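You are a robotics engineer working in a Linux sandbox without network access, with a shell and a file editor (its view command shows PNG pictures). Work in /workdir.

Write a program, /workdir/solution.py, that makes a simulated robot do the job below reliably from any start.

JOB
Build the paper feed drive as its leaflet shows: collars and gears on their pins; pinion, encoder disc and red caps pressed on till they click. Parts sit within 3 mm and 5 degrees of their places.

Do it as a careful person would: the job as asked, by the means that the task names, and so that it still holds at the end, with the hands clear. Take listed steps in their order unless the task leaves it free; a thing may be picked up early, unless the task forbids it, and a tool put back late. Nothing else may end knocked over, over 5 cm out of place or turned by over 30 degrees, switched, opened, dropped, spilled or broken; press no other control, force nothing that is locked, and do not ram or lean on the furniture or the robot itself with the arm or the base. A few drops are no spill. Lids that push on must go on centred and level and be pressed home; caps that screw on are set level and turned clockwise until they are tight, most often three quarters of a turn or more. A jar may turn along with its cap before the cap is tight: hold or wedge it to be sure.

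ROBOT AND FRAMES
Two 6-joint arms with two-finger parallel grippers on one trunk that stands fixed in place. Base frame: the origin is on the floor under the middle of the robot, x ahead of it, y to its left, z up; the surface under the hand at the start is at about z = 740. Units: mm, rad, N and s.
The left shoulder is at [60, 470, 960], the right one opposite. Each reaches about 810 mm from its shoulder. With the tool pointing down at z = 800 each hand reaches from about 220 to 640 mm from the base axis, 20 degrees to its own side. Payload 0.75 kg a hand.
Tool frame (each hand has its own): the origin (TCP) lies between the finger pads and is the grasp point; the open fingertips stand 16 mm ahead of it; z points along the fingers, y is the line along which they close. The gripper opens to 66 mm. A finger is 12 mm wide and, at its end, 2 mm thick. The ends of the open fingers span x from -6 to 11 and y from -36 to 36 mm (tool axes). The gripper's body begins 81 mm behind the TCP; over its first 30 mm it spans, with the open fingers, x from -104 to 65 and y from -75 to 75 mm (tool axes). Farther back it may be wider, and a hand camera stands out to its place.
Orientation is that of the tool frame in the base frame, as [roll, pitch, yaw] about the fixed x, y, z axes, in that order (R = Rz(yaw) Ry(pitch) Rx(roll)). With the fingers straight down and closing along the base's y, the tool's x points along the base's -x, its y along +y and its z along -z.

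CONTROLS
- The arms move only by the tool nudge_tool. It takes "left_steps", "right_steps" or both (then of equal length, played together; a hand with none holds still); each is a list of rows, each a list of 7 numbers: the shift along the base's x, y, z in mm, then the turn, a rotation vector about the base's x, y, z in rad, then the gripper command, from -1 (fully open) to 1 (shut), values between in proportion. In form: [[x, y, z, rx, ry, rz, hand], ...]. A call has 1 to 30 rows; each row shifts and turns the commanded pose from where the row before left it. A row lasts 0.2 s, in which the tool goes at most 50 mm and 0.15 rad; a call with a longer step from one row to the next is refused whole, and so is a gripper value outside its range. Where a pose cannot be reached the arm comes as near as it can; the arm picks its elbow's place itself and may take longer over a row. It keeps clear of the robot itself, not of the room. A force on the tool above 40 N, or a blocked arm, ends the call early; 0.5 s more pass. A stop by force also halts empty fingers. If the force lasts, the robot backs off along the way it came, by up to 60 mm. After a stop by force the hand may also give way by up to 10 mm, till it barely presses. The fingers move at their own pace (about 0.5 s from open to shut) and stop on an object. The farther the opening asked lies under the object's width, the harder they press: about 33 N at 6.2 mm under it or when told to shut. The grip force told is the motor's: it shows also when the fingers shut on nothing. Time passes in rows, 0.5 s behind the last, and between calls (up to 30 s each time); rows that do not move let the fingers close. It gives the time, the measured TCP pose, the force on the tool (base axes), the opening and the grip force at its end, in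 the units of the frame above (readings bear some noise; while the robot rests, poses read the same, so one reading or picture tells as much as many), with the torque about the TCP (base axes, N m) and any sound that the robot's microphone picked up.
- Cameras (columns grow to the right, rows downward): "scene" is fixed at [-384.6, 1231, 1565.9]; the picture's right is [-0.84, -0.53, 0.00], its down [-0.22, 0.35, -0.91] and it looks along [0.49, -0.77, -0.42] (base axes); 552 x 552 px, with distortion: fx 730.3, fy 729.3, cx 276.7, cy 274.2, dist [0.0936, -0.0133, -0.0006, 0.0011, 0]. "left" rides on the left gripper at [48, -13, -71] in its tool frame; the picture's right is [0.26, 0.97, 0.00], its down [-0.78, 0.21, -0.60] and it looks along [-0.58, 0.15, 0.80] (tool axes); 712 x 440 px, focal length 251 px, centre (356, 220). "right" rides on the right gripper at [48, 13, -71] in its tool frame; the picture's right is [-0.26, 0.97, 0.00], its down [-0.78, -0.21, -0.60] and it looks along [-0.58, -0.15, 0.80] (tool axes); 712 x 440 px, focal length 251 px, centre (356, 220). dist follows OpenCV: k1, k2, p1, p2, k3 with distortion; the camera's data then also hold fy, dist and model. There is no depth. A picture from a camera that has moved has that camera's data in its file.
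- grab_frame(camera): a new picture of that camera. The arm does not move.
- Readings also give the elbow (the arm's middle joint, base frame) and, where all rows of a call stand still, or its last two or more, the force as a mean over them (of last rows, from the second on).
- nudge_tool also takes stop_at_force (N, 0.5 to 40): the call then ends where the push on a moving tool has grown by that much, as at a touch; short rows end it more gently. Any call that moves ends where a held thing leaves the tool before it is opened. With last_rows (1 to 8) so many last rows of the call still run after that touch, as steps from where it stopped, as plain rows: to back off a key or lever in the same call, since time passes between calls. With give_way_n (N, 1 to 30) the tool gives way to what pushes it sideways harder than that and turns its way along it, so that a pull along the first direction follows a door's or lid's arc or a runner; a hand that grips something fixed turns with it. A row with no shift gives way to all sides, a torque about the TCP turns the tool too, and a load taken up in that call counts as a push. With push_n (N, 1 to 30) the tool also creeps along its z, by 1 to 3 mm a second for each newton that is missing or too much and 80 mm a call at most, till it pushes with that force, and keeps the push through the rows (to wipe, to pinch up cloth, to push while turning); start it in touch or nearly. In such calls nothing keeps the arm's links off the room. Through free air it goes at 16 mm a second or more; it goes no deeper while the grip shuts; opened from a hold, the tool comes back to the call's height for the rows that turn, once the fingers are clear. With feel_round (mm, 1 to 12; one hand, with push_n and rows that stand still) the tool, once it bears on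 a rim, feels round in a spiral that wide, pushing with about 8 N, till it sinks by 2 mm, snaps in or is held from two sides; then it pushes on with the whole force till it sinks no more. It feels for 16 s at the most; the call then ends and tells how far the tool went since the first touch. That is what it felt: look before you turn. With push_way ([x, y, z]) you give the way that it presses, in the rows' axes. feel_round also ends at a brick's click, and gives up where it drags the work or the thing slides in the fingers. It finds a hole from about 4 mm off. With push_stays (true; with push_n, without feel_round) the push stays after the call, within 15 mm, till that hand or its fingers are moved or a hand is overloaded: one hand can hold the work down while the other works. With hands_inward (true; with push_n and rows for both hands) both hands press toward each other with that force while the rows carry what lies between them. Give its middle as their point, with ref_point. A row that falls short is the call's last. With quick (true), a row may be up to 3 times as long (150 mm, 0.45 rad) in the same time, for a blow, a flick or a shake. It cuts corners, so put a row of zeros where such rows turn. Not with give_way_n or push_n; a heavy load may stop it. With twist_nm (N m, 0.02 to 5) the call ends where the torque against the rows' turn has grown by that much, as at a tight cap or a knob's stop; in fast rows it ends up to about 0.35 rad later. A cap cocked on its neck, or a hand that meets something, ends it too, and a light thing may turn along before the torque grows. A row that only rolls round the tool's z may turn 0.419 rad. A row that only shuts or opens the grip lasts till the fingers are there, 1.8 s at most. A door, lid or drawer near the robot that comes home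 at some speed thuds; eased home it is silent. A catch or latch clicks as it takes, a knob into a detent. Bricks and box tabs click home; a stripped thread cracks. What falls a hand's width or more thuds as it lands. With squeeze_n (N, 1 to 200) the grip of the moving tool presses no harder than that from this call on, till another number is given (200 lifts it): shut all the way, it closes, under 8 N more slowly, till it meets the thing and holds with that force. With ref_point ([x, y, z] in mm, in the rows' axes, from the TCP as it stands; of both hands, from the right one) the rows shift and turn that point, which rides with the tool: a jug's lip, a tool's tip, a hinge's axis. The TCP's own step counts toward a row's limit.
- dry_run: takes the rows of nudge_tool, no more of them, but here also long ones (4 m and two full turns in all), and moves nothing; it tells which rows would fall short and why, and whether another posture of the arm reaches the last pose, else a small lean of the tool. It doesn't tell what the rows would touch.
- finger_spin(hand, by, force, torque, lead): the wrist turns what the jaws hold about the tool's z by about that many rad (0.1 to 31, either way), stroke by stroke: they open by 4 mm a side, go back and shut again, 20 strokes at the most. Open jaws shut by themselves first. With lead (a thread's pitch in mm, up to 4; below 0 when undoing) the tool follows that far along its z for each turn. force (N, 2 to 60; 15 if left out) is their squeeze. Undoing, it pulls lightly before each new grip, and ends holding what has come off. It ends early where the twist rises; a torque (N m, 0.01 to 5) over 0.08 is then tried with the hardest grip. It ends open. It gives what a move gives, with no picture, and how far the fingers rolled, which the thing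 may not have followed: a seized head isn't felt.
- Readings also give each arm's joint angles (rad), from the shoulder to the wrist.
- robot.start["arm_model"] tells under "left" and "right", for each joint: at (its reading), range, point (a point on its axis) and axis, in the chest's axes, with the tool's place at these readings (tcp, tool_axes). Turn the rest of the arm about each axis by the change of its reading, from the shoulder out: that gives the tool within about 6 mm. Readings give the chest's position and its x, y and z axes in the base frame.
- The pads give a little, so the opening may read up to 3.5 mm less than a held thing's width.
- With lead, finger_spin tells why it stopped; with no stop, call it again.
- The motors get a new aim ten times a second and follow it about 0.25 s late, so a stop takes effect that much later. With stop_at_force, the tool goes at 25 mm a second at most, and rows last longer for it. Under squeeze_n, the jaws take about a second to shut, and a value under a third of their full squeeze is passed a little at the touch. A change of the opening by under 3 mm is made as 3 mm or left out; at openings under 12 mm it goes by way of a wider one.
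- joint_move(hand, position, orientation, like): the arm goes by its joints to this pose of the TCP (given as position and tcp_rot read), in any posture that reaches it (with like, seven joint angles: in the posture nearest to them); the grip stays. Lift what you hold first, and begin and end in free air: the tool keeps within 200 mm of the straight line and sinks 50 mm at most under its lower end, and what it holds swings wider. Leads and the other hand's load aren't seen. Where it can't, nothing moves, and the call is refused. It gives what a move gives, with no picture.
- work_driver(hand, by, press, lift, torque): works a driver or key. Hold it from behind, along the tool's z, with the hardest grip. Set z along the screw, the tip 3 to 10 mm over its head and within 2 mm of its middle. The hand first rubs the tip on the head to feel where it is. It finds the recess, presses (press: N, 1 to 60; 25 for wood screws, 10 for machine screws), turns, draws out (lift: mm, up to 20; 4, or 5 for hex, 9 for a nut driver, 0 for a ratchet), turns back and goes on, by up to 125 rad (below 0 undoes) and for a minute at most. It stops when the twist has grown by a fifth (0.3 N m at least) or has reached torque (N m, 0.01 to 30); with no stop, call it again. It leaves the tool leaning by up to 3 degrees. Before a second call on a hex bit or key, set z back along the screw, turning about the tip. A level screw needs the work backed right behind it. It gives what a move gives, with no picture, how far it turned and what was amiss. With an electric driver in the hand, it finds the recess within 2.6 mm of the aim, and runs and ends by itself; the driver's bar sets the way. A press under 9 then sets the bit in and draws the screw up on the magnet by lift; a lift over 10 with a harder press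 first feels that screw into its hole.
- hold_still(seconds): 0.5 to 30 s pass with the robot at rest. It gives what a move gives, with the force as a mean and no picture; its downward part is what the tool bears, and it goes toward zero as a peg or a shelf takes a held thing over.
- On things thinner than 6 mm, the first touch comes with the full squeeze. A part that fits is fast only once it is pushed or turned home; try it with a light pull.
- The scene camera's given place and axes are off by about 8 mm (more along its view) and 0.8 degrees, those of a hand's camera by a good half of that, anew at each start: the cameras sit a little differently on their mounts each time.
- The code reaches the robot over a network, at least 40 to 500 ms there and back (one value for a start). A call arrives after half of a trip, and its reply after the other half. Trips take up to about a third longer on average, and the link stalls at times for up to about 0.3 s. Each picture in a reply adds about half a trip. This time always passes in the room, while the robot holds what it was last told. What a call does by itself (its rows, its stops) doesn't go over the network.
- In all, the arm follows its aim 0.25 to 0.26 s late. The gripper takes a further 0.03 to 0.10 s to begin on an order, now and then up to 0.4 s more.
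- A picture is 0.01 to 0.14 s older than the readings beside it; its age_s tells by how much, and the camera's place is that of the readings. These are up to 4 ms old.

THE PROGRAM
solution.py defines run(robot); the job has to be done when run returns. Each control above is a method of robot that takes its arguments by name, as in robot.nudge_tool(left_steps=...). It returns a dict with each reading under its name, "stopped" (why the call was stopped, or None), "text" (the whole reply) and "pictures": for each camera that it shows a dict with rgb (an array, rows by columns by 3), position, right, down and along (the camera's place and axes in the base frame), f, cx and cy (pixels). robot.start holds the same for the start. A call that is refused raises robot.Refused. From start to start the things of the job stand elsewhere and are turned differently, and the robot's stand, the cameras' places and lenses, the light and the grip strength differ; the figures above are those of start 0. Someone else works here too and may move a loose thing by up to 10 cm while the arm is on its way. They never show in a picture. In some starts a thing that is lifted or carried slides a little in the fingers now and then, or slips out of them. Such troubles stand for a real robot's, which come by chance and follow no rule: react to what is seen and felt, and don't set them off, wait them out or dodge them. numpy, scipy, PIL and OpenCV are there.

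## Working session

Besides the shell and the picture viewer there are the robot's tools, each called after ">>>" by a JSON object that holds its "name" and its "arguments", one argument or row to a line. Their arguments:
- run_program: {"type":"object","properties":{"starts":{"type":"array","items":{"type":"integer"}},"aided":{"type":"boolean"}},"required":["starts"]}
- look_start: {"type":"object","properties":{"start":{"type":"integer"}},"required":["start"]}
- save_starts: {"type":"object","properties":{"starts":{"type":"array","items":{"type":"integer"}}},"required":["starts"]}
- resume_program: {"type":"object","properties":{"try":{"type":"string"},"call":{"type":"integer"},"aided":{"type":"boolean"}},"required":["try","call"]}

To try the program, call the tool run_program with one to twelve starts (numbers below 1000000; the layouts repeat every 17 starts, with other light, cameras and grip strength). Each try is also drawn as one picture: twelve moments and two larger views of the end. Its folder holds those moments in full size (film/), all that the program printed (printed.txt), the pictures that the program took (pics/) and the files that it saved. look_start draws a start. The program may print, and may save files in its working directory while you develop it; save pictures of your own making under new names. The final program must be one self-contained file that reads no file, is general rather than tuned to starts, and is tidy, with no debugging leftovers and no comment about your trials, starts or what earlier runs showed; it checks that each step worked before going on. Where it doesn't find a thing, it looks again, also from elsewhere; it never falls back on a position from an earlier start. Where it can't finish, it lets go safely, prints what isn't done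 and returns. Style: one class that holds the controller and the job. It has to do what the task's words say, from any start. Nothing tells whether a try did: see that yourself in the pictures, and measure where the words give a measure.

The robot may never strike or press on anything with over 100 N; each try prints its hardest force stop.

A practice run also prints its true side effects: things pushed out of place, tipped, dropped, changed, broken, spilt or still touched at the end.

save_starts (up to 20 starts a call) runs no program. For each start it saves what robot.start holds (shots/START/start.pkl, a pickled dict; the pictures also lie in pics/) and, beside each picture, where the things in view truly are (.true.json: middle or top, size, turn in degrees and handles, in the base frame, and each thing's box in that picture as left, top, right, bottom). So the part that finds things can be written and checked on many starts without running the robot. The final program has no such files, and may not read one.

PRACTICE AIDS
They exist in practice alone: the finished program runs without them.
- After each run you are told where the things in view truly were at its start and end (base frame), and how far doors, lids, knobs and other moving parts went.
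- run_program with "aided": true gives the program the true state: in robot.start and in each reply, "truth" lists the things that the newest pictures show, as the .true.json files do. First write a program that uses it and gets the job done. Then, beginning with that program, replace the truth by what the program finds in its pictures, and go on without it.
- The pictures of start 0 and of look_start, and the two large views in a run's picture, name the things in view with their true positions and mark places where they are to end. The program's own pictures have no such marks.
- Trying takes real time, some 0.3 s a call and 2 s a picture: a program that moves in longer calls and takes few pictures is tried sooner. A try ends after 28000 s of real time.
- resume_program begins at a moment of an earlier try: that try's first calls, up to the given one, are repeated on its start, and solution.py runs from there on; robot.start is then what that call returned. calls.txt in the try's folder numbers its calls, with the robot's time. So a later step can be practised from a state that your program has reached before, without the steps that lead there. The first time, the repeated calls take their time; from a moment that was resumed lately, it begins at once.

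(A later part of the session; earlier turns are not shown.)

```bash
cd /workdir; sed -n 1,420p main.py
```

```text
from parts import *
from collections import Counter
from itertools import product
from scipy.ndimage import maximum_filter1d
from scipy.spatial import cKDTree

WIDE_OPEN = 66
LEANS = (0.47, 0.33, 0.56, 0.18, 0.63)
QUARTER = np.pi / 2
BENT_ELBOW = 1.05  # with a straighter arm, joint friction reads as so much force that a firm push is stopped
# Ways to handle a fallen part: the lean of the fingers, its pitch when taken and its pitch when let go.
STANDING_UP = [(0.6, -QUARTER, -0.2), (0.5, -QUARTER, -0.28), (0.38, -QUARTER, -0.36),
               (-0.8, QUARTER, 0.22), (-0.65, QUARTER, 0.34)]
SHIFTING = [(lean, pitch, pitch) for lean in (0.45, 0.15, -0.15, -0.45) for pitch in (-QUARTER, QUARTER)]
MOVING = [(lean, 0.0, 0.0) for lean in (*LEANS, 0.0, -0.3)]
TIPPING = [(0.55, np.pi, -1.9), (0.4, np.pi, -2.0)]
# How far a held part may be from where it is thought to be: shifts and tilts, in its own axes.
JUST_TAKEN, HELD, SLID = (2, 2, .5, .003, .003), (1, 1, .5, .01, .01), (3, 1, 3, .02, .12)
TRIAL_SHIFTS = ((-0.8, 0), (-1.3, 0), (-0.8, 0.9), (-0.8, -0.9), (-2.2, 0), (0.3, 0), (-1.5, 1.6), (-1.5, -1.6))
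STATIONS = [(-70, 40), (-110, 190), (10, 200), (-110, 320), (30, 330)]


def raised(pose, height):
    return frame(None, UP * height) @ pose


def grip_width(kind):
    return 2 * KINDS[kind].tiers[-1][0] - 1.2


def hold_of(kind, lean, pitch=0.0):
    """The pose in the tool frame of a part that is taken with this lean; it stands, lies or is upside down."""
    axes = tool_axes(0.0, lean).T
    tips = np.array([5.0 - 2.0 * np.clip(lean / 0.4, -1, 1), 0, 13])
    if abs(np.sin(pitch)) > 0.5:
        foot = [-7.3 * np.sign(pitch), 0, KINDS[kind].tiers[0][0] - 3.8]
    else:
        foot = [0, 0, height_of(kind) * (abs(pitch) > 1) - KINDS[kind].grip]
    return frame(axes @ about(1, pitch), tips + axes @ foot)


def footing(kind, hold, pitch):
    """The pose in the tool frame of the ground under a held part when that is pitched by this much."""
    axes, points = hold[:3, :3] @ about(1, -pitch), points_of(Record(kind=kind, pose=hold))
    middle, tips = carry(hold, UP * height_of(kind) / 2), np.array(FINGER_HULLS[0])[:2]
    lowest = min((points @ axes[:, 2]).min(), (tips @ axes[:, 2]).min() - 0.3)
    return frame(axes, middle + axes[:, 2] * (lowest - middle @ axes[:, 2]))


def posed(kind, middle, heading, pitch):
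    axes = about(2, heading) @ about(1, pitch)
    return frame(axes, middle - axes[:, 2] * height_of(kind) / 2)


def end_for_end(part):
    return part.pose @ frame(about(1, np.pi), UP * height_of(part.kind))


def release_height(kind, seat):
    """How far over its seat the fingers may let a part go."""
    return UP * 6 * (seat[2] < 15 and kind not in PRESS_FITS)


def heading_of(tool):
    return np.arctan2(tool[0, 1], -tool[1, 1])


def ground_of(part):
    return np.array([*middle_of(part)[:2], points_of(part)[:, 2].min()])


def points_of(part):
    return carry(part.pose, np.vstack(skins(part.kind)))


class Job:
    def __init__(self, robot):
        self.robot, self.fitted, self.loose, self.last_seen = robot, [], [], None
        self.arms = [self.start_arm(hand) for hand in SIDE]
        self.busy, self.clicked, self.sought, self.fallen = self.arms[0], False, Counter(), set()

    # ------------------------------------------------------------ moving

    def start_arm(self, hand):
        """What is known of an arm: its readings, the command it follows, and the errors of both."""
        arm = Record(hand=hand, grip=-1.0, load=None, away=False, white=np.zeros(3))
        self.note(arm, self.robot.start)
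        arm.aim, arm.give = self.resting_aim(arm), np.ones(7)
        arm.give_doubt = np.diag(np.array([1.5, 1.5, 2, .004, .004, .005, .15, .3, .12, .2, .3, .3, .3]) ** 2)
        mount = camera_mount(hand)
        arm.mount = inv(align(make_view(self.robot.start["pictures"][hand]), lambda eye: finger_outline(arm.opening),
                              inv(mount), mount[:3, 3], [4, 4, 4, .005, .005, .005], search=45).pose)
        arm.state, arm.doubt, arm.looked = np.zeros(10), None, inverse(hand, arm.read)
        return arm

    def resting_aim(self, arm):
        """The command that an arm follows at the start and after a stop: one that just bears its weight."""
        q = inverse(arm.hand, arm.read)
        return forward(arm.hand, q + 0.88 * sag_and_slack(arm.hand, q)[0])[0]

    def note(self, arm, reply):
        axes = Rotation.from_euler("xyz", reply[arm.hand + "_tcp_rot"]).as_matrix()
        arm.read, arm.opening = frame(axes, reply[arm.hand + "_position"]), reply[arm.hand + "_grip_width"]
        arm.wrench = np.r_[reply[arm.hand + "_force"], 1000 * np.array(reply[arm.hand + "_moment"])]

    def board(self, arm):
        """The board's pose in the base frame. The state holds six joint offsets, then its place and yaw."""
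        return frame(about(2, arm.state[9]), arm.state[6:9])

    def pose_at(self, arm, q):
        return inv(self.board(arm)) @ forward(arm.hand, q + arm.state[:6])[0]

    def tool(self, arm):
        """Where the tool truly is, in the board frame."""
        return self.pose_at(arm, inverse(arm.hand, arm.read))

    def joints(self, arm, pose):
        return inverse(arm.hand, self.board(arm) @ pose) - arm.state[:6]

    def send(self, arm, aims):
        """Commands one pose for each row; tells whether the robot stopped short."""
        self.busy = arm
        for first in range(0, len(aims), 30):
            rows = []
            for aim in aims[first:first + 30]:
                rows.append([*map(float, step_of(aim @ inv(arm.aim), arm.aim[:3, 3])), arm.grip])
                arm.aim = aim
            reply = self.robot.nudge_tool(**{arm.hand + "_steps": rows})
            self.note(arm, reply)
            self.clicked |= "snap" in reply["text"] or "click" in reply["text"]
            if reply["stopped"]:
                arm.aim = self.resting_aim(arm)
                arm.give_doubt[:6, :6] += np.diag(np.array([4, 4, 6, .01, .01, .01]) ** 2)
            if arm.load is not None and arm.opening < grip_width(arm.load.kind) - 4:
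                kind, arm.load, self.last_seen = arm.load.kind, None, self.tool(arm)[:3, 3]
                self.fallen.add(kind)
                raise RuntimeError(f"the {kind} slipped out of the fingers")
            if reply["stopped"]:
                return True
        return False

    def timed(self, arm, corners, pace):
        """Poses along a path through joint space, one for each row, slow at both ends."""
        fine = np.vstack([np.linspace(a, b, 2 + int(np.abs(b - a).max() / 0.1)) for a, b in zip(corners, corners[1:])])
        poses = [forward(arm.hand, q)[0] for q in fine]
        steps = np.array([step_of(b @ inv(a), a[:3, 3]) for a, b in zip(poses, poses[1:])])
        length = np.r_[0, np.cumsum(np.maximum(np.linalg.norm(steps[:, :3], axis=1),
                                               290 * np.linalg.norm(steps[:, 3:], axis=1)) + 1e-6)]
        strides = []
        while sum(strides) < length[-1]:
            count = len(strides) + 1
            strides = [min(pace, 15.0 * (i + 1), 3.5 * (count - i) ** 1.5) for i in range(count)]
        marks = np.cumsum(strides) * length[-1] / sum(strides)
        return [forward(arm.hand, [np.interp(mark, length, column) for column in fine.T])[0] for mark in marks]

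    def aim_for(self, arm, q, way=0.0):
        """The joint command that holds the arm at q, having come there moving the given way."""
        sag, slack = sag_and_slack(arm.hand, q)
        return q + arm.give[0] * sag + way * arm.give[1:] * slack

    def drive(self, arm, legs, pace=38.0, free=True):
        """Moves through legs of joint angles, slowing between them; a free move also refines the arm's model."""
        q, last, aims = inverse(arm.hand, arm.read), inverse(arm.hand, arm.aim), []
        for leg in legs:
            corners = []
            for goal in leg:
                change, way = goal - q, np.clip((goal - q) / CREEP, -1, 1)
                corners += [self.aim_for(arm, q, way), self.aim_for(arm, goal, way)]
                q = goal
            aims += self.timed(arm, [last, corners[0]], 38.0)[:-1] if np.abs(corners[0] - last).max() > 0.045 else []
            aims += [forward(arm.hand, corners[0])[0]] + self.timed(arm, corners, pace)
            last = corners[-1]
        arm.away = False
        stopped = self.send(arm, aims + [aims[-1], forward(arm.hand, self.aim_for(arm, q))[0]])
        if free and stopped:
            raise RuntimeError(f"the {arm.hand} arm was stopped on its way")
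        if free:
            self.learn(arm, q, change, way, len(aims))

    def learn(self, arm, goal, change, way, rows):
        """Corrects the assumed command, sag and friction by how far a move fell short (a Kalman update)."""
        (pose, slope), (sag, slack) = forward(arm.hand, goal), sag_and_slack(arm.hand, goal)
        miss = slope @ (goal - inverse(arm.hand, arm.read))
        effect = np.c_[-np.eye(6, 3), -np.vstack([np.zeros((3, 3)), pose[:3, :3]]), slope @ sag, slope * way * slack]
        stuck = slope * (0.0007 + 1.5 * slack * np.exp(-np.abs(change) / 0.003))
        arm.give_doubt[:6, :6] += np.diag(JITTER ** 2) * 0.015 * rows
        spread = effect @ arm.give_doubt @ effect.T + np.diag(JITTER ** 2) + stuck @ stuck.T
        surprise = max(1.0, miss @ np.linalg.solve(spread, miss) / 25)
        gain = arm.give_doubt @ effect.T @ np.linalg.inv(spread * surprise)
        step = gain @ miss
        arm.give_doubt -= gain @ effect @ arm.give_doubt
        if surprise > 3:
            unexplained = np.linalg.solve(effect[:, :6], miss)
            arm.give_doubt[:6, :6] += np.outer(unexplained, unexplained)
        arm.give = np.clip(arm.give + step[6:], 0.4, 1.8)
        arm.aim = frame(arm.aim[:3, :3] @ turn(step[3:6]), arm.aim[:3, 3] + step[:3])

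    def move(self, arm, pose, pace=38.0, free=True):
        """Moves the tool straight to a nearby pose in the board frame."""
        start = self.tool(arm)
        step = step_of(pose @ inv(start), start[:3, 3])
        shares = np.linspace(0, 1, 2 + int(np.linalg.norm(step[:3]) / 25))[1:]
        leg = [self.joints(arm, shifted(share * step, start[:3, 3]) @ start) for share in shares]
        self.drive(arm, [leg], pace, free)

    def travel(self, arm, pose):
        """Goes up as far as is needed to pass over everything, across, and straight down to the pose."""
        start, obstacles = self.tool(arm), self.obstacles()
        a, b = self.joints(arm, start), self.joints(arm, pose)
        count = 2 + int(max(np.linalg.norm((pose - start)[:3, 3]) / 25, np.abs(b - a).max() / 0.2))
        stations = [self.pose_at(arm, q) for q in np.linspace(a, b, count)]
        opening, heights = max(arm.opening, 33 * (1 - arm.grip)), []
        for station, height in zip(stations, np.linspace(start[2, 3], pose[2, 3], count)):
            while height < 260 and self.clearance(arm, raised(station, height - station[2, 3]), opening, obstacles,
                                                  arm.load, floor=20) < 14:
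                height += 4
            heights.append(height)
        level = np.minimum(np.maximum.accumulate(heights), np.maximum.accumulate(heights[::-1])[::-1])
        level = np.minimum(maximum_filter1d(level, 3), max(heights))
        across = [self.joints(arm, raised(station, z - station[2, 3])) for station, z in zip(stations, level)]
        legs = [across[1:]]
        if level[0] > start[2, 3] + 3:
            legs.insert(0, [self.joints(arm, raised(start, (level[0] - start[2, 3]) / 2)), across[0]])
        if level[-1] > pose[2, 3] + 0.5:
            legs.append([self.joints(arm, raised(pose, (level[-1] - pose[2, 3]) / 2)), b])
        self.drive(arm, legs)

    def settle(self, arm, pose, tolerance):
        """Moves to a nearby pose, again and again until the tool lies closely above or on it."""
        for _ in range(4):
            self.move(arm, pose, pace=12)
            if np.linalg.norm((self.tool(arm) - pose)[:3, 3] * [1, 1, 0.5]) < tolerance:
                break

    def push(self, arm, pose, force):
        """Bears straight down with a force, over or under a pose: each joint's aim lies off by its torque."""
        q = self.joints(arm, raised(pose, (self.tool(arm) - pose)[2, 3]))
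        torque = -force * forward(arm.hand, q)[1][2]
        aim = self.aim_for(arm, q, np.clip(torque / 200, -1, 1)) + torque / STIFFNESS
        aims = self.timed(arm, [inverse(arm.hand, arm.aim), aim], 8)
        self.send(arm, aims + aims[-1:] * 2)

    def ease(self, arm):
        """Takes the force off and leaves the tool where it is."""
        eased = self.aim_for(arm, inverse(arm.hand, arm.read))
        self.send(arm, self.timed(arm, [inverse(arm.hand, arm.aim), eased], 15))

    def set_grip(self, arm, opening):
        arm.grip = float(np.clip(1 - opening / 33, -1, 1))
        self.send(arm, [arm.aim])

    # ------------------------------------------------------------ room to move

    def obstacles(self, but=None):
        return np.vstack([furniture()] + [points_of(part) for part in self.fitted + self.loose if part is not but])

    def clearance(self, arm, pose, opening, obstacles, load=None, floor=None):
        """How far the hand and its load stay from the obstacles, from the robot's stand and from a floor."""
        solids = hand_solids(round(opening)) + ([] if load is None else [load.solid])
        near = carry(inv(pose), obstacles[np.linalg.norm(obstacles - carry(pose, [-20, 0, -60]), axis=1) < 150])
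        gaps = [(near @ solid.equations[:, :3].T + solid.equations[:, 3]).max(axis=1).min(initial=50) for solid in solids]
        corners = carry(pose, np.vstack([solid.points for solid in solids]))
        body = carry(pose, np.vstack([solid.points for solid in solids[2:4]]))
        gaps += [(body[:, 2] - PLATE_TOP * on_plate(body, 15)).min() - 4, 50 if floor is None else corners[:, 2].min() - floor]
        body = carry(self.board(arm), body)
        gaps += [np.maximum(body[:, 0] - STAND_FRONT, body[:, 2] - STAND_TOP).min() - 12,
                 np.linalg.norm(body[:, :2] - shoulder(arm.hand)[:2], axis=1).min() - 125]
        return min(gaps)

    def bearing(self, arm, point):
        """The heading from the shoulder to a point, in the board frame."""
        x, y, _ = point - carry(inv(self.board(arm)), shoulder(arm.hand))
        return np.arctan2(y, x)

    # ------------------------------------------------------------ looking

    def viewpoint(self, arm, target, height, slant=0.0):
        """An easy pose from which the hand camera has the target well above the fingers in its picture."""
        choices = []
        for lean, aside, sideways in product((0.2, 0.35, 0.5, 0.65), (0.25, 0.5, 0.8, 1.2), {slant, -slant}):
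            pose = frame(tool_axes(self.bearing(arm, target) + aside * SIDE[arm.hand], lean))
            ray = (pose @ arm.mount)[:3, :3] @ [sideways, 0.25 * min(sideways * SIDE[arm.hand], 0) - 0.42, 1]
            pose[:3, 3] = target + ray * height / ray[2] - carry(pose, arm.mount[:3, 3])
            gap = self.clearance(arm, pose, WIDE_OPEN, furniture(), floor=15)
            choices.append((strain(self.joints(arm, pose)) + max(0, 25 - gap) / 10 + 0.1 * aside - 0.3 * lean, pose))
        return min(choices, key=lambda choice: choice[0])

    def picture(self, arm):
        view = make_view(self.robot.grab_frame(camera=arm.hand)["pictures"][arm.hand])
        mask_fingers(view, arm.mount, arm.opening)
        return view

    def locate(self, arm, view, start=None):
        """Fits the board to the picture and corrects the arm's joint offsets by it (a Kalman update)."""
        tool, axes, q = self.tool(arm), self.board(arm)[:3, :3], inverse(arm.hand, arm.read)
        slope = forward(arm.hand, q)[1]
        slope = np.c_[np.vstack([axes.T @ slope[:3], axes.T @ slope[3:]]), np.vstack([-axes.T, np.zeros((3, 3))]),
                      -np.r_[np.cross(UP, tool[:3, 3]), UP]]
        gone, arm.looked = min(np.linalg.norm(q - arm.looked), 1.5), q
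        arm.doubt[:6, :6] += np.diag((np.array([1, 2, 2, 3, 3, 3]) * (0.0003 + 0.0012 * gone)) ** 2)
        doubt = slope @ arm.doubt @ slope.T + np.diag(np.array([.3, .3, .3, .002, .002, .002]) ** 2)
        expected = inv(tool @ arm.mount)
        blockers = [c for part in self.loose for c in cylinders_of(part.kind, ground_of(part), -2)]
        if arm.load is not None:
            blockers += cylinders_of(arm.load.kind, carry(tool, arm.load.pose[:3, 3]), -2)
        view.fit = fit = align(view, lambda eye: board_outline(eye, self.fitted, blockers), expected, tool[:3, 3], doubt,
                               search=0 if start is not None else int(np.clip(8 * np.trace(doubt) ** 0.5, 8, 36)),
                               start=start, noise=2.0)
        view.step = np.zeros(6)
        view.good = fit.support > 0.3 and fit.count > 12
        if view.good:
            view.step = -step_of(inv(expected) @ fit.pose, tool[:3, 3])
            gain = arm.doubt @ slope.T @ np.linalg.inv(doubt)
            arm.state = arm.state + gain @ view.step
            arm.doubt = arm.doubt - gain @ (doubt - np.linalg.inv(fit.information + np.linalg.inv(doubt))) @ gain.T
        view.pose = inv(self.tool(arm) @ arm.mount)
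        return view

    def look(self, arm):
        view = self.locate(arm, self.picture(arm))
        mat = mat_tone(view)
        if mat is not None:
            arm.white = mat - [0, 0.36, 0]
        sort_colours(view, arm.white)
        return view

    def find_board(self, arm):
        """Looks down at the table from one place after another until mat and plate are recognised."""
        side = SIDE[arm.hand]
        for x, y, heading in ((370, 120, -0.55), (330, 220, -0.45), (420, 60, -0.6), (400, 330, -0.1), (330, 60, -0.7)):
            self.drive(arm, [[inverse(arm.hand, frame(tool_axes(heading * side, 0.62), [x, y * side, 965]))]])
            view = self.picture(arm)
            camera = arm.read @ arm.mount
            rough = find_mat(view, camera)
            if rough is None:
                continue
            fit = align(view, lambda eye: board_outline(eye, []), inv(camera) @ rough, np.zeros(3),
                        [8, 8, 12, .05, .05, .03], search=24)
            if fit.support < 0.5 or fit.count < 250:
                continue
            arm.state = np.r_[np.zeros(6), rough[:3, 3], np.arctan2(rough[1, 0], rough[0, 0])]
            arm.doubt = np.diag(np.array([.015, .025, .025, .035, .035, .035, 30, 30, 5, .06]) ** 2)
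            if self.locate(arm, view, fit.pose).good:
                self.locate(arm, view, fit.pose)
                return view
        raise RuntimeError("the plate was not found")

    def park(self, arm):
        """Takes a hand to its own side, high over the table."""
        if not arm.away:
            side = SIDE[arm.hand]
            home = frame(tool_axes(0.25 * side, 0.35), [370, 400 * side, 950])
            if arm.doubt is None:
                aside = frame(arm.read[:3, :3], [340, 400 * side, max(arm.read[2, 3], 990)])
                self.drive(arm, [[inverse(arm.hand, aside), inverse(arm.hand, home)]])
            else:
                self.travel(arm, inv(self.board(arm)) @ home)
            arm.away = True

    def call_on(self, arm):
        """Gives one arm the table to itself."""
        for other in self.arms:
            if other is not arm:
                self.park(other)
        if arm.doubt is None:
            self.find_board(arm)
            self.scan(arm, self.look(arm))

    # ------------------------------------------------------------ finding the parts

    def scan(self, arm, view):
        """Brings the list of loose parts up to date with a picture."""
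        things = self.loose + self.fitted
        if arm.load is not None:
            things = things + [Record(kind=arm.load.kind, pose=self.tool(arm) @ arm.load.pose)]
        masks = [silhouette(view, thing, 2.0) for thing in things]
        layers, explained, kept = np.sum(masks, axis=0), view.free == 0, []
        for part, mask in zip(self.loose, masks):
            seen = match(view, part, layers > mask) if mask.any() else None
            if seen and seen.seen > 0.6 and seen.fill < 0.3:
                self.last_seen = middle_of(part)
            else:
                kept.append(part)
                explained |= mask & part.sure
        for mask in masks[len(self.loose):]:
            explained |= mask
        for part in new_parts(view, explained, self.needed()):
            for other in self.loose:
                if (other.kind == part.kind and np.linalg.norm(middle_of(other) - middle_of(part)) < 25
                        and other.pose[:3, 2] @ part.pose[:3, 2] < -0.7):
                    part.pose = end_for_end(part)
            kept = [other for other in kept if np.linalg.norm(middle_of(other) - middle_of(part)) > 12] + [part]
        self.loose = kept

    def needed(self):
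        return Counter(kind for kind, _, _ in LEAFLET[len(self.fitted):])

    def missing(self):
        return self.needed() - Counter(part.kind for part in self.loose if part.sure)

    def look_at(self, target, height, slant=0.0):
        """Looks at a place with the hand that has it easiest; one that is at work already is preferred."""
        choices = [(*self.viewpoint(arm, target, height, slant), arm) for arm in self.arms if arm.doubt is not None]
        _, pose, arm = min(choices, key=lambda choice: choice[0] + 0.7 * choice[2].away)
        self.call_on(arm)
        arm.grip = -1.0
        self.travel(arm, pose)
        view = self.look(arm)
        self.scan(arm, view)
        return view

    def look_closer(self):
        """Takes a close look from the side at each part that could be taken for another."""
        for slant in (0.6, 0.85):
            for part in [part for part in self.loose if not part.sure]:
                if self.missing() and any(part is other for other in self.loose):
                    self.look_at(middle_of(part), 150, slant)

    def survey(self, height, slant=0.0):
        """Looks over the mat and round it, first where a part was last seen, until none is missing."""
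```

```bash
cd /workdir; sed -n 421,810p main.py
```

```text
        spots = [np.array([x, y * side, 0.0]) for side in (-1, 1) for x, y in STATIONS[::side]]
        if self.last_seen is not None:
            near = self.last_seen * [1, 1, 0]
            spots = [near] + sorted(spots, key=lambda spot: np.linalg.norm(spot - near))
        for spot in spots:
            if not self.missing():
                break
            if spot[1] > 0 and self.arms[0].doubt is None:
                self.call_on(self.arms[0])
            self.look_at(spot, height, slant)
            if not self.missing() - Counter(part.kind for part in self.loose if not part.sure):
                self.look_closer()
        self.look_closer()

    # ------------------------------------------------------------ planning

    def best_pose(self, arm, ground, place, opening, obstacles, headings=None):
        """The easiest tool pose that has a level frame, given in the tool's, at a place; a cost over 1 is too high."""
        near = obstacles[np.linalg.norm(obstacles - place, axis=1) < 190]
        side, backward = SIDE[arm.hand], ground[2, 0] < -0.05
        outward, best = self.bearing(arm, place) + np.pi * backward, (np.inf, None)
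        if headings is None:
            asides, liking = sorted(np.arange(-2.4, 2.5, 0.13), key=lambda aside: abs(aside - 0.4)), 1.0
        else:
            asides, liking = (side * (np.array(headings) - outward) + np.pi) % (2 * np.pi) - np.pi, 0.2
        for aside in asides:
            pose = frame(about(2, outward + aside * side), place) @ inv(ground)
            cost = liking * (0.1 * abs(aside - 0.4) + 0.35 * (aside < 0 and not backward))
            if cost < best[0]:
                cost += 0.7 * max(strain(self.joints(arm, raised(pose, z))) for z in (0, 50))
            if cost < best[0]:
                cost += 0.03 * max(0.0, 5.5 - self.clearance(arm, pose, opening, near)) ** 2
            if cost < best[0]:
                best = cost, pose
        return best

    def ways(self, kind, place, opening, obstacles, among=None):
        """For each arm and lean that can hold a part upright at a place: the cost and the tool's pose."""
        found = {}
        for index, lean in product(range(len(self.arms)), LEANS) if among is None else among:
            cost, pose = self.best_pose(self.arms[index], hold_of(kind, lean), place, opening, obstacles)
            if cost < 1:
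                found[index, lean] = Record(cost=cost + 0.4 * abs(lean - LEANS[0]), pose=pose)
        return found

    def ways_to_take(self, part, among=None):
        return self.ways(part.kind, part.pose[:3, 3], grip_width(part.kind) + 10, self.obstacles(part), among)

    def free_spots(self, part):
        """Places on the mat with room for a part, the roomiest first."""
        spots = ground_grid(MAT[0] + 20, MAT[1] - 20, MAT[2] + 20, MAT[3] - 20, 8).reshape(-1, 3)
        spots = spots[~on_plate(spots)]
        room = cKDTree(self.obstacles(part)[:, :2]).query(spots[:, :2])[0]
        for other in self.loose:
            room[np.linalg.norm(spots - middle_of(other) * [1, 1, 0], axis=1) < 25] *= other is part
        chosen = []
        for index in np.argsort(-room):
            if room[index] > KINDS[part.kind].tiers[0][0] + 7 and all(np.linalg.norm(spots[index] - spot) > 35 for spot in chosen):
                chosen.append(spots[index])
        return chosen

    def relays(self, part, at_pin, seat):
        """Plans that set a standing part down where an arm can take it to its pin."""
        kind, taking, obstacles, plans = part.kind, self.ways_to_take(part), self.obstacles(part), []
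        for spot in sorted(self.free_spots(part), key=lambda spot: abs(spot[1] - seat[1]))[:12] if taking else []:
            onward = self.ways(kind, spot, grip_width(kind) + 14, obstacles, at_pin)
            for key, way in self.ways(kind, spot, grip_width(kind) + 14, obstacles, taking).items() if onward else []:
                cost = 0.4 + way.cost + taking[key].cost + min(onward[k].cost + at_pin[k].cost for k in onward)
                plans.append(Record(cost=cost, arm=self.arms[key[0]], part=part, pose=taking[key].pose,
                                    pitch=0.0, spot=spot, heading=heading_of(way.pose), pitch_after=0.0))
        return plans

    def turnings(self, part, choices, higher=0.0):
        """Plans that take a part in one of these ways and let it go on a free spot well within the arm's reach."""
        kind, axis, obstacles, plans = part.kind, part.pose[:3, 2], self.obstacles(part), []
        spots = self.free_spots(part)[:14]
        for arm, (lean, pitch, pitch_after) in product(self.arms, choices):
            hold, width = hold_of(kind, lean, pitch), grip_width(kind)
            headings = [np.arctan2(axis[1], axis[0]) + np.pi * (pitch < 0)] if abs(axis[2]) < 0.5 else None
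            cost, pose = self.best_pose(arm, footing(kind, hold, pitch), ground_of(part) + UP * higher, width + 10,
                                        obstacles, headings)
            for spot in spots if cost < 1 else []:
                foot_outward = self.bearing(arm, spot) + np.pi * (np.sin(pitch_after) > 0) + np.linspace(-0.8, 0.8, 7)
                putting, put = self.best_pose(arm, footing(kind, hold, pitch_after), spot, width + 14, obstacles,
                                              foot_outward if pitch == pitch_after != 0 else None)
                reach = np.linalg.norm((carry(self.board(arm), spot) - shoulder(arm.hand))[:2])
                if putting < 1:
                    plans.append(Record(cost=cost + putting + abs(reach - 470) / 400 + 0.15 * arm.away, arm=arm, part=part,
                                        pose=pose, pitch=pitch, spot=spot, heading=heading_of(put), pitch_after=pitch_after))
        return plans

    def options(self, kind, seat):
        """Lists of plans for a part of this kind, from the most direct to the most roundabout."""
        at_pin = self.ways(kind, seat + release_height(kind, seat), grip_width(kind) + 7, self.obstacles())
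        for (index, _), way in at_pin.items():
            elbow = self.joints(self.arms[index], way.pose)[2]
            way.cost += (3.0 if kind in FIRM_FITS else 1.0) * max(0.0, BENT_ELBOW - elbow)
        parts = [part for part in self.loose if part.kind == kind and part.sure]
        standing = [part for part in parts if upright(part)]
        plans = [Record(cost=way.cost + at_pin[key].cost + 0.15 * self.arms[key[0]].away, arm=self.arms[key[0]],
                        part=part, pose=way.pose, pitch=0.0, spot=None)
                 for part in standing for key, way in self.ways_to_take(part, at_pin).items()]
        for part in standing:
            if all(plan.cost > 0.8 for plan in plans):
                plans += self.relays(part, at_pin, seat)
        yield plans
        for part, higher in product(standing, (2.0, 4.0)):
            yield self.turnings(part, MOVING, higher)
        for part in parts:
            if abs(part.pose[2, 2]) < 0.5:
                yield self.turnings(part, STANDING_UP)
                yield self.turnings(part, SHIFTING)
            elif not upright(part):
                yield self.turnings(part, TIPPING)
        for part in parts:
            for other in sorted(self.loose, key=lambda other: np.linalg.norm(middle_of(other) - middle_of(part)))[1:4]:
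                if other.sure and upright(other) and np.linalg.norm(middle_of(other) - middle_of(part)) < 70:
                    yield self.turnings(other, MOVING)

    def plan(self, kind, seat):
        """Which part to take, with which arm and pose, and where to set it down unless it goes to its pin."""
        for plans in self.options(kind, seat):
            if plans:
                return min(plans, key=lambda plan: plan.cost)
        for part in self.loose:
            part.sure &= part.kind != kind
        raise RuntimeError(f"no way was found to take the {kind} to its pin")

    # ------------------------------------------------------------ handling

    def take(self, arm, part, pose, pitch):
        """Closes in on a part, looking twice on the way, and grips it."""
        kind, width = part.kind, grip_width(part.kind)
        roomy = self.clearance(arm, pose, width + 15, self.obstacles(part)) > 3.5
        self.call_on(arm)
        arm.grip = 1 - (width + (15 if roomy else 10)) / 33
        self.travel(arm, raised(pose, 42))
        for height in (16, 2.5):
            view = self.look(arm)
            self.scan(arm, view)
            seen = fit_part(view, kind, part.pose)
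            if seen.score < 0.55 or not any(part is other for other in self.loose):
                self.doubt_part(part, f"the {kind} is no longer where it was")
            pose, part.pose = seen.pose @ inv(part.pose) @ pose, seen.pose
            if self.clearance(arm, pose, arm.opening, self.obstacles(part)) < 0 or strain(self.joints(arm, pose)) > 1.6:
                raise RuntimeError(f"there is no room to take the {kind} this way")
            self.settle(arm, raised(pose, height), 1.2 + 0.15 * height)
        self.move(arm, pose, pace=8, free=False)
        self.set_grip(arm, 0)
        tool = self.tool(arm)
        load = Record(kind=kind, pose=inv(tool) @ posed(kind, middle_of(part), heading_of(tool), pitch))
        if abs(arm.opening - width) > 3 or self.fit_load(arm, load, self.look(arm), JUST_TAKEN) < 0.36:
            self.doubt_part(part, f"the fingers did not close on the {kind}")
        arm.load, self.loose = load, [other for other in self.loose if other is not part]

    def doubt_part(self, part, why):
        part.sure, self.last_seen = False, middle_of(part)
        raise RuntimeError(why)

    def fit_load(self, arm, load, view, doubt=HELD):
        """Measures how a part sits between the fingers, allowing that it may have slid; gives the fit's support."""
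        fit = fit_held(view, load, arm.mount, arm.opening, doubt)
        if fit.support < 0.45:
            slid = fit_held(view, load, arm.mount, arm.opening, SLID)
            fit = slid if slid.support > fit.support + 0.22 else fit
        if fit.support > 0.36:
            load.pose = arm.mount @ fit.pose
        load.solid = ConvexHull(points_of(load))
        return fit.support

    def load_at(self, arm):
        return carry(self.tool(arm), arm.load.pose[:3, 3])

    def holding(self, arm, place, like):
        """The tool pose, headed like another one, that has the held part upright at a place."""
        return frame(about(2, heading_of(like)), place) @ inv(arm.load.pose)

    def let_go(self, arm, room):
        """Opens the fingers by some room and lifts them off."""
        width, arm.load = arm.opening if arm.load is None else grip_width(arm.load.kind), None
        self.set_grip(arm, width + room)
        self.move(arm, raised(self.tool(arm), 12), pace=8, free=False)

    def set_down(self, arm, spot, heading, pitch):
        """Puts the held part on a free spot of the mat, pitched by so much; it then tips to its nearest rest."""
        kind, ground = arm.load.kind, frame(about(2, heading), spot)
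        self.travel(arm, raised(ground @ inv(footing(kind, arm.load.pose, pitch)), 30))
        view = self.look(arm)
        self.fit_load(arm, arm.load, view)
        self.scan(arm, view)
        pose = ground @ inv(footing(kind, arm.load.pose, pitch))
        if self.clearance(arm, pose, arm.opening + 10, self.obstacles(), arm.load) < 1:
            raise RuntimeError(f"there is no room to set the {kind} down")
        self.settle(arm, raised(pose, 5), 2.5)
        self.move(arm, raised(pose, -2), pace=4, free=False)
        rest = QUARTER * round(pitch / QUARTER)
        middle = carry(self.tool(arm) @ arm.load.pose, UP * height_of(kind) / 2)
        middle[2] = KINDS[kind].tiers[0][0] if abs(rest) == QUARTER else height_of(kind) / 2
        part = Record(kind=kind, pose=posed(kind, middle, heading, rest), sure=pitch == 0)
        self.loose.append(part)
        self.last_seen = middle
        self.let_go(arm, 10)
        self.move(arm, raised(self.tool(arm), 45))
        self.scan(arm, self.look(arm))
        return part

    def sink(self, arm, goal, like):
        """Lowers the held part along its pin by short ways, with a light straight push where it sticks."""
        pushes, stride = [2.5, 4.0], 8.0
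        while self.load_at(arm)[2] > goal[2] + 2.5:
            level = self.load_at(arm)[2]
            target = max(goal[2], level - stride)
            self.move(arm, self.holding(arm, [*goal[:2], target], like), pace=6, free=False)
            place, stride = self.load_at(arm), 16.0
            if place[2] > (level + target) / 2 and place[2] > goal[2] + 2.5:
                if not pushes or np.linalg.norm((place - goal)[:2]) > 3:
                    break
                self.push(arm, self.holding(arm, goal, like), pushes.pop(0))
                stride = 8.0

    def thread(self, arm, pin, seat):
        """Lowers the held part lightly onto a pin, from slightly different places until it slides down; presses it."""
        kind, top = arm.load.kind, np.array([*PINS[pin][:2], PLATE_TOP + PINS[pin][2] + 1.5])
        obstacles, opening, outward = self.obstacles(), grip_width(kind) + 7, about(2, self.bearing(arm, top))
        lowest, deep = seat + release_height(kind, seat), max(top[2] - 9, seat[2] + 5)
        _, like = self.best_pose(arm, arm.load.pose, lowest, opening, obstacles)
        self.travel(arm, self.holding(arm, top + UP * 12, like))
        for attempt, shift in enumerate(TRIAL_SHIFTS):
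            self.fit_load(arm, arm.load, self.look(arm), SLID if attempt == 5 else HELD)
            pose = self.holding(arm, lowest, like)
            if self.clearance(arm, pose, arm.opening, obstacles) < 0 or strain(self.joints(arm, pose)) > 1.6:
                raise RuntimeError(f"the {kind} has shifted too far in the fingers")
            aim = self.holding(arm, top + outward[:, :2] @ shift, like)
            self.settle(arm, raised(aim, 3), 0.9)
            self.move(arm, raised(aim, -6), pace=4, free=False)
            if 1.5 < top[2] - self.load_at(arm)[2] < 4.5:
                self.push(arm, self.holding(arm, top, like), 2.5)
            if top[2] - self.load_at(arm)[2] > 4.0:
                goal = seat + UP * (kind not in PRESS_FITS)
                while goal[2] < lowest[2] + 9 and self.clearance(arm, self.holding(arm, goal, like), opening, obstacles) < 1.5:
                    goal = goal + 2 * UP
                self.sink(arm, goal, like)
                on_pin = self.load_at(arm)[2] < deep and np.linalg.norm((self.load_at(arm) - top)[:2]) < 3.5
                if on_pin and kind in PRESS_FITS:
                    self.press(arm, self.holding(arm, seat, like), (7, 12, 16, 19, 22))
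                if self.clicked or on_pin and self.load_at(arm)[2] < deep + 1:
                    return
            self.move(arm, raised(aim, 6), pace=12, free=False)
        raise RuntimeError(f"the {kind} would not go onto its pin")

    def press(self, arm, pose, forces):
        """Pushes down at a pose, harder and harder, until something clicks or the tool slides or backs off."""
        for force in forces:
            off = (self.tool(arm) - pose)[:3, 3]
            if self.clicked or np.hypot(*off[:2]) > 4 or off[2] > 8:
                break
            self.push(arm, pose, force)
        self.ease(arm)

    def press_on_top(self, arm, part, height, like, forces):
        """Presses a part down its pin with the fingertips, on both sides of the pin if that stands out."""
        top = part.pose[:3, 3] + UP * (height + height_of(part.kind))
        pose = frame(like[:3, :3], top - like[:3, :3] @ FINGER_HULLS[0][1])
        arm.grip = 1 - 14 / 33
        self.travel(arm, raised(pose, 16))
        self.look(arm)
        self.settle(arm, raised(pose, 3.5), 0.9)
        self.set_grip(arm, 2 * PIN_RADIUS + 1.5 if KINDS[part.kind].bored else 0)
        self.move(arm, raised(pose, -2), pace=4, free=False)
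        self.press(arm, pose, forces)
        self.let_go(arm, 7)

    def inspect(self, arm, part, pin, like):
        """How high over its seat a part sits, or None if it is not on its pin; a second look is from elsewhere."""
        self.travel(arm, frame(like[:3, :3], part.pose[:3, 3] + UP * 75 - 65 * about(2, heading_of(like))[:, 0]))
        view = self.look(arm)
        height = height_on_pin(view, part, pin, self.fitted[:-1])
        if height is None or height > 3.5:
            self.travel(arm, self.viewpoint(arm, middle_of(part), 140, 0.6)[1])
            view = self.look(arm)
            height = height_on_pin(view, part, pin, self.fitted[:-1])
        self.scan(arm, view)
        return height

    def mount(self, arm, pin, seat):
        """Puts the held part on its pin, presses it if it is to click, and checks that it sits there."""
        kind, self.clicked = arm.load.kind, False
        part = Record(kind=kind, pose=frame(None, seat))
        try:
            self.thread(arm, pin, seat)
        except RuntimeError as trouble:
            if arm.load is not None or np.linalg.norm((self.tool(arm)[:3, 3] - seat)[:2]) > 15:
                raise
            print(trouble)
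        like = self.tool(arm)
        self.let_go(arm, 7)
        self.fitted.append(part)
        try:
            height = self.drive_home(arm, part, pin, like)
        except RuntimeError as trouble:
            print(trouble)
            height = None
        if height is None or height > 3.5:
            self.fitted.pop()
            self.last_seen = seat
            raise RuntimeError(f"the {kind} does not sit on its pin")
        if kind in PRESS_FITS and not self.clicked:
            print(f"the {kind} is down on its pin but has not clicked")
            if kind in self.fallen:
                self.loose.append(Record(kind=kind, pose=end_for_end(self.fitted.pop()), sure=True))

    def drive_home(self, arm, part, pin, like):
        """Inspects a part on its pin, pressing on its top while it is not home; gives its height over the seat."""
        clicks, height = part.kind in PRESS_FITS, self.inspect(arm, part, pin, like)
        for _ in range(1 if part.kind in self.fallen else 3):
            if height is None or height < 3.5 and (self.clicked or not clicks):
                break
            self.press_on_top(arm, part, max(height, 0), like, (8, 16, 21, 25, 28, 31) if clicks else (3, 6))
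            height = self.inspect(arm, part, pin, like)
        return height

    def recover(self, arm):
        """Brings a hand into the free, empty, after something went wrong."""
        if arm.doubt is None:
            return
        if arm.load is None and arm.grip > 0.9:
            self.set_grip(arm, arm.opening + 10)
        tool = self.tool(arm)
        if tool[2, 3] < 75:
            self.move(arm, raised(tool, 80 - tool[2, 3]), pace=12, free=False)
        self.move(arm, raised(self.tool(arm), 10), pace=12)
        if arm.load is not None:
            kind, choices = arm.load.kind, []
            for spot, pitch in product(self.free_spots(arm.load)[:14], (0.0, -0.25, 0.25, -QUARTER, QUARTER)):
                cost, pose = self.best_pose(arm, footing(kind, arm.load.pose, pitch), spot, arm.opening + 14, self.obstacles())
                choices.append((cost + np.linalg.norm(spot) / 600 + 0.5 * abs(pitch), spot, heading_of(pose), pitch))
            self.set_down(arm, *min(choices, key=lambda choice: choice[0])[1:]).sure = False

    # ------------------------------------------------------------ the job

    def advance(self, failures):
        """Makes one move toward the leaflet's next step."""
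        kind, pin, level = LEAFLET[len(self.fitted)]
        seat = np.array([*PINS[pin][:2], PLATE_TOP + level])
        if self.arms[1].doubt is None:
            self.call_on(self.arms[1])
        if kind in self.missing() or self.missing() - self.sought:
            self.survey(210 - 30 * (failures % 3), 0.3 * (failures % 2))
        self.sought = self.missing()
        if self.arms[0].doubt is None:
            self.call_on(self.arms[0])
        plan = self.plan(kind, seat)
        if not upright(plan.part):
            self.fallen.add(plan.part.kind)
        self.take(plan.arm, plan.part, plan.pose, plan.pitch)
        if plan.spot is None:
            self.mount(plan.arm, pin, seat)
        else:
            self.set_down(plan.arm, plan.spot, plan.heading, plan.pitch_after)

    def build(self):
        for arm in self.arms:
            self.park(arm)
        moves, failures, troubled = 0, 0, False
        while len(self.fitted) < len(LEAFLET) and moves < 20 and failures < 10:
            done = len(self.fitted)
            try:
                if troubled:
                    self.recover(self.busy)
                troubled = False
                self.advance(failures)
            except (RuntimeError, self.robot.Refused) as trouble:
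                print(trouble)
                troubled = True
            moves, failures = (0, 0) if len(self.fitted) > done else (moves + 1, failures + troubled)
        self.finish(troubled)

    def finish(self, troubled):
        """Leaves the hands empty and clear, and tells what is not done."""
        try:
            if troubled:
                self.recover(self.busy)
            for arm in sorted(self.arms, key=lambda arm: arm is not self.busy):
                self.park(arm)
        except (RuntimeError, self.robot.Refused) as trouble:
            print(trouble)
        for kind, pin, _ in LEAFLET[len(self.fitted):]:
            print(f"not done: the {kind} on the {pin} pin")
```

```bash
cd /workdir; cat exp.py mk.py tmp/smoke.py tmp/plan.py tmp/ed.py tmp/stat.py
```

```text
import sys,os; sys.path.insert(0,'/workdir')
from main import *
import main
import pickle,time,traceback
np.set_printoptions(precision=2,suppress=True,linewidth=170)
USUAL=('position','tcp_rot','force','moment','grip_width','grip_force','joint angles','elbow','mean force')
class Spy:
    def __init__(s,robot,job): s.r=robot; s.job=job; s.start=robot.start; s.Refused=robot.Refused; s.calls=0
    def nudge_tool(s,**k):
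        s.calls+=1; r=s.r.nudge_tool(**k)
        t=[l for l in r['text'].split('\n') if l and not l.startswith(('chest','truth','time','head pan','stops so','left joints allow','right joints allow')+tuple(h+'_'+u for h in SIDE for u in USUAL))]
        if t: s.job.say('   | EVENT',t)
        return r
    def grab_frame(s,**k):
        s.calls+=1; return s.r.grab_frame(**k)
class Exp(Job):
    n=0; time=0; RESUME=None
    def say(s,*a): s.f.write(" ".join(map(str,a))+"\n"); s.f.flush()
    def __init__(s,robot):
        s.f=open('out.txt','w'); main.print=lambda *a:(s.say('TROUBLE',*a),print(f't={s.time:.0f}',*a)); super().__init__(Spy(robot,s))
        if s.RESUME: s.restore(*s.RESUME)
    def start_arm(s,hand): return Record() if s.RESUME else super().start_arm(hand)
    def picture(s,arm):
        r=s.robot.grab_frame(camera=arm.hand); v=make_view(r['pictures'][arm.hand]); mask_fingers(v,arm.mount,arm.opening); v.truth=r.get('truth'); s.n+=1; v.n=s.n; return v
    def locate(s,arm,v,start=None):
        super().locate(arm,v,start); s.say(f'   look#{v.n}',arm.hand[0],v.fit.count,round(v.fit.support,2),v.step[:3],np.degrees(v.step[3:]))
        d=dict(n=v.n,png=cv2.imencode('.png',v.rgb.astype(np.uint8))[1],f=v.f,centre=v.centre,pose=v.pose,truth=v.truth,hand=arm.hand,board=s.board(arm),mount=arm.mount,opening=arm.opening,q=inverse(arm.hand,arm.read),fitpose=v.fit.pose,
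             white=arm.white,load=arm.load and (arm.load.kind,arm.load.pose),fitted=[(p.kind,p.pose) for p in s.fitted],loose=[(p.kind,p.pose,p.sure) for p in s.loose])
        with open('views.pk','ab') as f: pickle.dump(d,f)
        return v
    def learn(s,arm,goal,change,way,rows):
        m=forward(arm.hand,goal)[1]@(goal-inverse(arm.hand,arm.read)); super().learn(arm,goal,change,way,rows); s.say('      miss' if np.linalg.norm(m[:3])<6 else '      BIGMISS',arm.hand[0],rows,m[:3],m[3:]*1000)
    def note(s,arm,r):
        super().note(arm,r); arm.force=np.array(r[arm.hand+'_force']); s.time=r['time']
    def move(s,arm,pose,pace=38.,free=True):
        super().move(arm,pose,pace,free)
        if not free: s.say('      moved',(s.tool(arm)-pose)[:3,3],'F',arm.force,'load',s.load_at(arm) if arm.load else '')
    def push(s,arm,pose,force):
        r=super().push(arm,pose,force); s.say('      pushed',force,(s.tool(arm)-pose)[:3,3],'F',arm.force,round(arm.opening,1),'load',s.load_at(arm) if arm.load else '',s.clicked); return r
    def scan(s,arm,v):
        old=list(s.loose); super().scan(arm,v)
        for p in old:
            if p.sure and not any(p is q for q in s.loose): s.say('    GONE',p.kind,middle_of(p))
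        for p in s.loose:
            if not any(p is q for q in old): s.say('    new',p.kind,middle_of(p),'up' if upright(p) else f'LYING {p.pose[:3,2]}',p.sure,round(p.score,2),round(p.rival,2))
    def advance(s,failures):
        with open('state.pk','ab') as f: pickle.dump((s.robot.calls,s.time,{k:v for k,v in vars(s).items() if k in ('arms','fitted','last_seen','sought','n','fallen')},[Record(kind=p.kind,pose=p.pose,sure=p.sure) for p in s.loose]),f)
        s.say('ADVANCE call',s.robot.calls); super().advance(failures)
    def plan(s,kind,seat):
        p=super().plan(kind,seat)
        s.say(f'PLAN t={s.time:.0f}',kind,seat,p.arm.hand,round(p.cost,2),middle_of(p.part),'lean',round(np.arccos(-p.pose[2,2]),2),s.joints(p.arm,p.pose),p.spot,round(p.pitch,2),getattr(p,'pitch_after','')); return p
    def fit_load(s,arm,L,v,doubt=HELD):
        old=L.pose; h=UP*(KINDS[L.kind].grip+4); f=super().fit_load(arm,L,v,doubt); d=step_of(inv(old)@L.pose,h)
        s.say('    SLID' if abs(d[2])>1 or abs(d[4])>.03 else '    held',round(arm.opening,1),round(f,2),d[:3],np.degrees(d[3:5]),'at',carry(L.pose,UP*KINDS[L.kind].grip)); return f
    def inspect(s,arm,part,pin,like):
        r=super().inspect(arm,part,pin,like); s.say('    SEATED',part.kind,r and round(r,1),s.clicked); return r
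    def thread(s,arm,pin,seat):
        s.say('  thread',pin); super().thread(arm,pin,seat); s.say('  threaded',inverse(arm.hand,arm.read))
    def press_on_top(s,*a):
        s.say('  TOPPRESS'); super().press_on_top(*a)
    def restore(s,folder,call):
        with open(f'/workdir/runs/{folder}/state.pk','rb') as f:
            while True:
                c,t,d,loose=pickle.load(f)
                if c==call: break
        vars(s).update(d); s.loose=loose; s.robot.calls=call; s.busy=min(s.arms,key=lambda a:a.away)
        for a in s.arms: s.note(a,s.robot.start) if a.hand+'_force' in s.robot.start else None
def run(robot,Kind=None):
    s=(Kind or Exp)(robot)
    try: s.build()
    except Exception: s.say(traceback.format_exc()); print('CRASH',sys.exc_info()[1])
    s.say('END',s.time,len(s.fitted)); print('END',s.time,len(s.fitted))
"""mk.py dev|final [extra.py]: concatenates the modules into solution.py"""
import sys,re
HEAD='''"""Builds the paper feed drive: finds plate and parts with the hand cameras and fits them in the leaflet's order."""
from collections import Counter
from functools import lru_cache
from itertools import product
from types import SimpleNamespace as Record

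import cv2
import numpy as np
from scipy.ndimage import maximum_filter1d
from scipy.spatial import ConvexHull, cKDTree
from scipy.spatial.transform import Rotation
'''
def body(f): return re.sub(r'^(from \S+ import .*|import (cv2|numpy).*)\n','',open(f).read(),flags=re.M).strip('\n')
s=HEAD+'\n'+'\n\n\n'.join(body(f) for f in ('core.py','parts.py','main.py'))+'\n'
if sys.argv[1]=='dev':
    e=open('exp.py').read().replace("import sys,os; sys.path.insert(0,'/workdir')\nfrom main import *\nimport main\n","import sys,builtins\n").replace("main.print=lambda *a:(s.say('TROUBLE',*a),print(","globals()['print']=lambda *a:(s.say('TROUBLE',*a),builtins.print(").replace("; print(","; builtins.print(")
    s+='\n\n'+e
    for f in sys.argv[2:]: s+='\n'+open(f).read()
else: s+='\n\ndef run(robot):\n    Job(robot).build()\n'
open('solution.py','w').write(s)
import sys,os,pickle,runpy,symtable,builtins,numpy as np
src=open('/workdir/solution.py').read(); os.makedirs('/workdir/tmp/smoke',exist_ok=True); os.chdir('/workdir/tmp/smoke')
G=runpy.run_path('/workdir/solution.py')
def walk(t):
    for y in t.get_symbols():
        if y.is_global() and y.is_referenced() and y.get_name() not in G and not hasattr(builtins,y.get_name()): print('UNDEFINED',y.get_name(),'in',t.get_name())
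    for c in t.get_children(): walk(c)
walk(symtable.symtable(src,'s','exec'))
class R:
    class Refused(Exception): pass
    start=pickle.load(open('/workdir/shots/0/start.pkl','rb'))
    def nudge_tool(s,**k): return {**s.start,'stopped':None,'text':'x'}
    def grab_frame(s,camera): return {'pictures':s.start['pictures']}
import time; t=time.time()
class Stop(BaseException): pass
n=[0]; f=R.nudge_tool
def lim(s,**k):
    n[0]+=1
    if n[0]>25: raise Stop
    return f(s,**k)
R.nudge_tool=lim
try: G['run'](R())
except Stop: print('smoke ok')
import sys; sys.path.insert(0,'/workdir/tmp')
from v import *
from main import *
import time
R=pickle.load(open('tmp/det.pkl','rb'))
def make(L):
    o,th=TR[L]; s=Job.__new__(Job); s.fitted=[]; s.last_seen=None
    s.arms=[Record(hand=h,state=np.r_[np.zeros(6),o,0],away=True,doubt=1,load=None) for h in SIDE]
    s.loose=[Record(kind=t['name'],pose=frame(None,[t['centre'][0]-o[0],t['centre'][1]-o[1],t['foot_top_z'][0]-746 if not t['tilt'] else -6]),sure=True) for t in th if t['name'] in KINDS]
    for r in R:
        if r['st']%17==L and r['sure'] and r['kind']=='retaining cap' and all(np.linalg.norm(r['c']-middle_of(p))>10 for p in s.loose): s.loose.append(Record(kind=r['kind'],pose=r['pose'],sure=True))
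    return s
if __name__=='__main__':
  for L in map(int,sys.argv[1:]):
    s=make(L); out=[]; t0=time.time()
    for kind,pin,level in LEAFLET:
        seat=np.array([*PINS[pin][:2],PLATE_TOP+level]); txt=''
        for k in range(3):
            try: p=s.plan(kind,seat)
            except RuntimeError: p=None
            if p is None: txt+='NONE' if any(q.kind==kind for q in s.loose) else '-'; break
            txt+=f"{p.arm.hand[0]}{np.arccos(-p.pose[2,2])*100:.0f}:{p.cost:.1f}"
            for a in s.arms: a.away=a is not p.arm
            if p.spot is None and kind in FIRM_FITS: txt+='[%.2f]'%s.joints(p.arm,s.best_pose(p.arm,inv(p.pose)@p.part.pose,seat,grip_width(kind)+7,s.obstacles())[1])[2]
            if p.spot is None: s.loose=[q for q in s.loose if q is not p.part]; break
            p.part.pose=frame(None,p.spot); txt+='>'
        s.fitted.append(Record(kind=kind,pose=frame(None,seat))); out.append(txt)
    print(L,TR[L][0][:2],f'{time.time()-t0:.0f}s',' '.join(out),flush=True)
def sub(s,a,b,n=1):
    assert s.count(a)>=1 and (n==0 or s.count(a)==n),(a,s.count(a)); return s.replace(a,b)
def redef(s,name,new,nxt=None):
    import re
    a=s.index(f'    def {name}('); m=re.search(r'\n\n    (def |# ---)',s[a:]); b=a+m.start()+1 if m else len(s)
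    return s[:a]+new.strip('\n')+'\n'+s[b:]
import sys,re,glob
from collections import defaultdict
S=defaultdict(list); T=defaultdict(list)
for d in sorted(g for p in sys.argv[1:] for g in glob.glob('runs/'+p+'*')):
    st=d.split('start')[1]; kind=None; tries=0; q3=0; top=False; on=False; relays=0; pushes=0; done=False
    for l in open(d+'/out.txt'):
        if l.startswith('PLAN'): kind=' '.join(l.split()[2:4]); tries=0; top=False; done=False; relays+= ' None ' not in l
        if l.startswith('  thread '): on=True; tries=0
        if on and (' held ' in l or 'SLID' in l): tries+=1
        if l.startswith('  threaded'): on=False; q3=float(l.replace('[',' ').split()[3]); T[kind].append(tries)
        if 'TOPPRESS' in l: top=True
        if 'pushed' in l and l.strip().endswith('True') and not done: S[kind].append(f"{l.split()[1]}{'T'*top}({q3:.1f})"); done=True
        if 'stopped' in l and 'EVENT' in l: print('  STOP',st,kind,q3)
    print(st,'relays',relays,end='; ')
print()
for k,v in S.items(): print('click',k,' '.join(v))
for k,v in T.items(): print('tries',k,''.join(map(str,v)))
```

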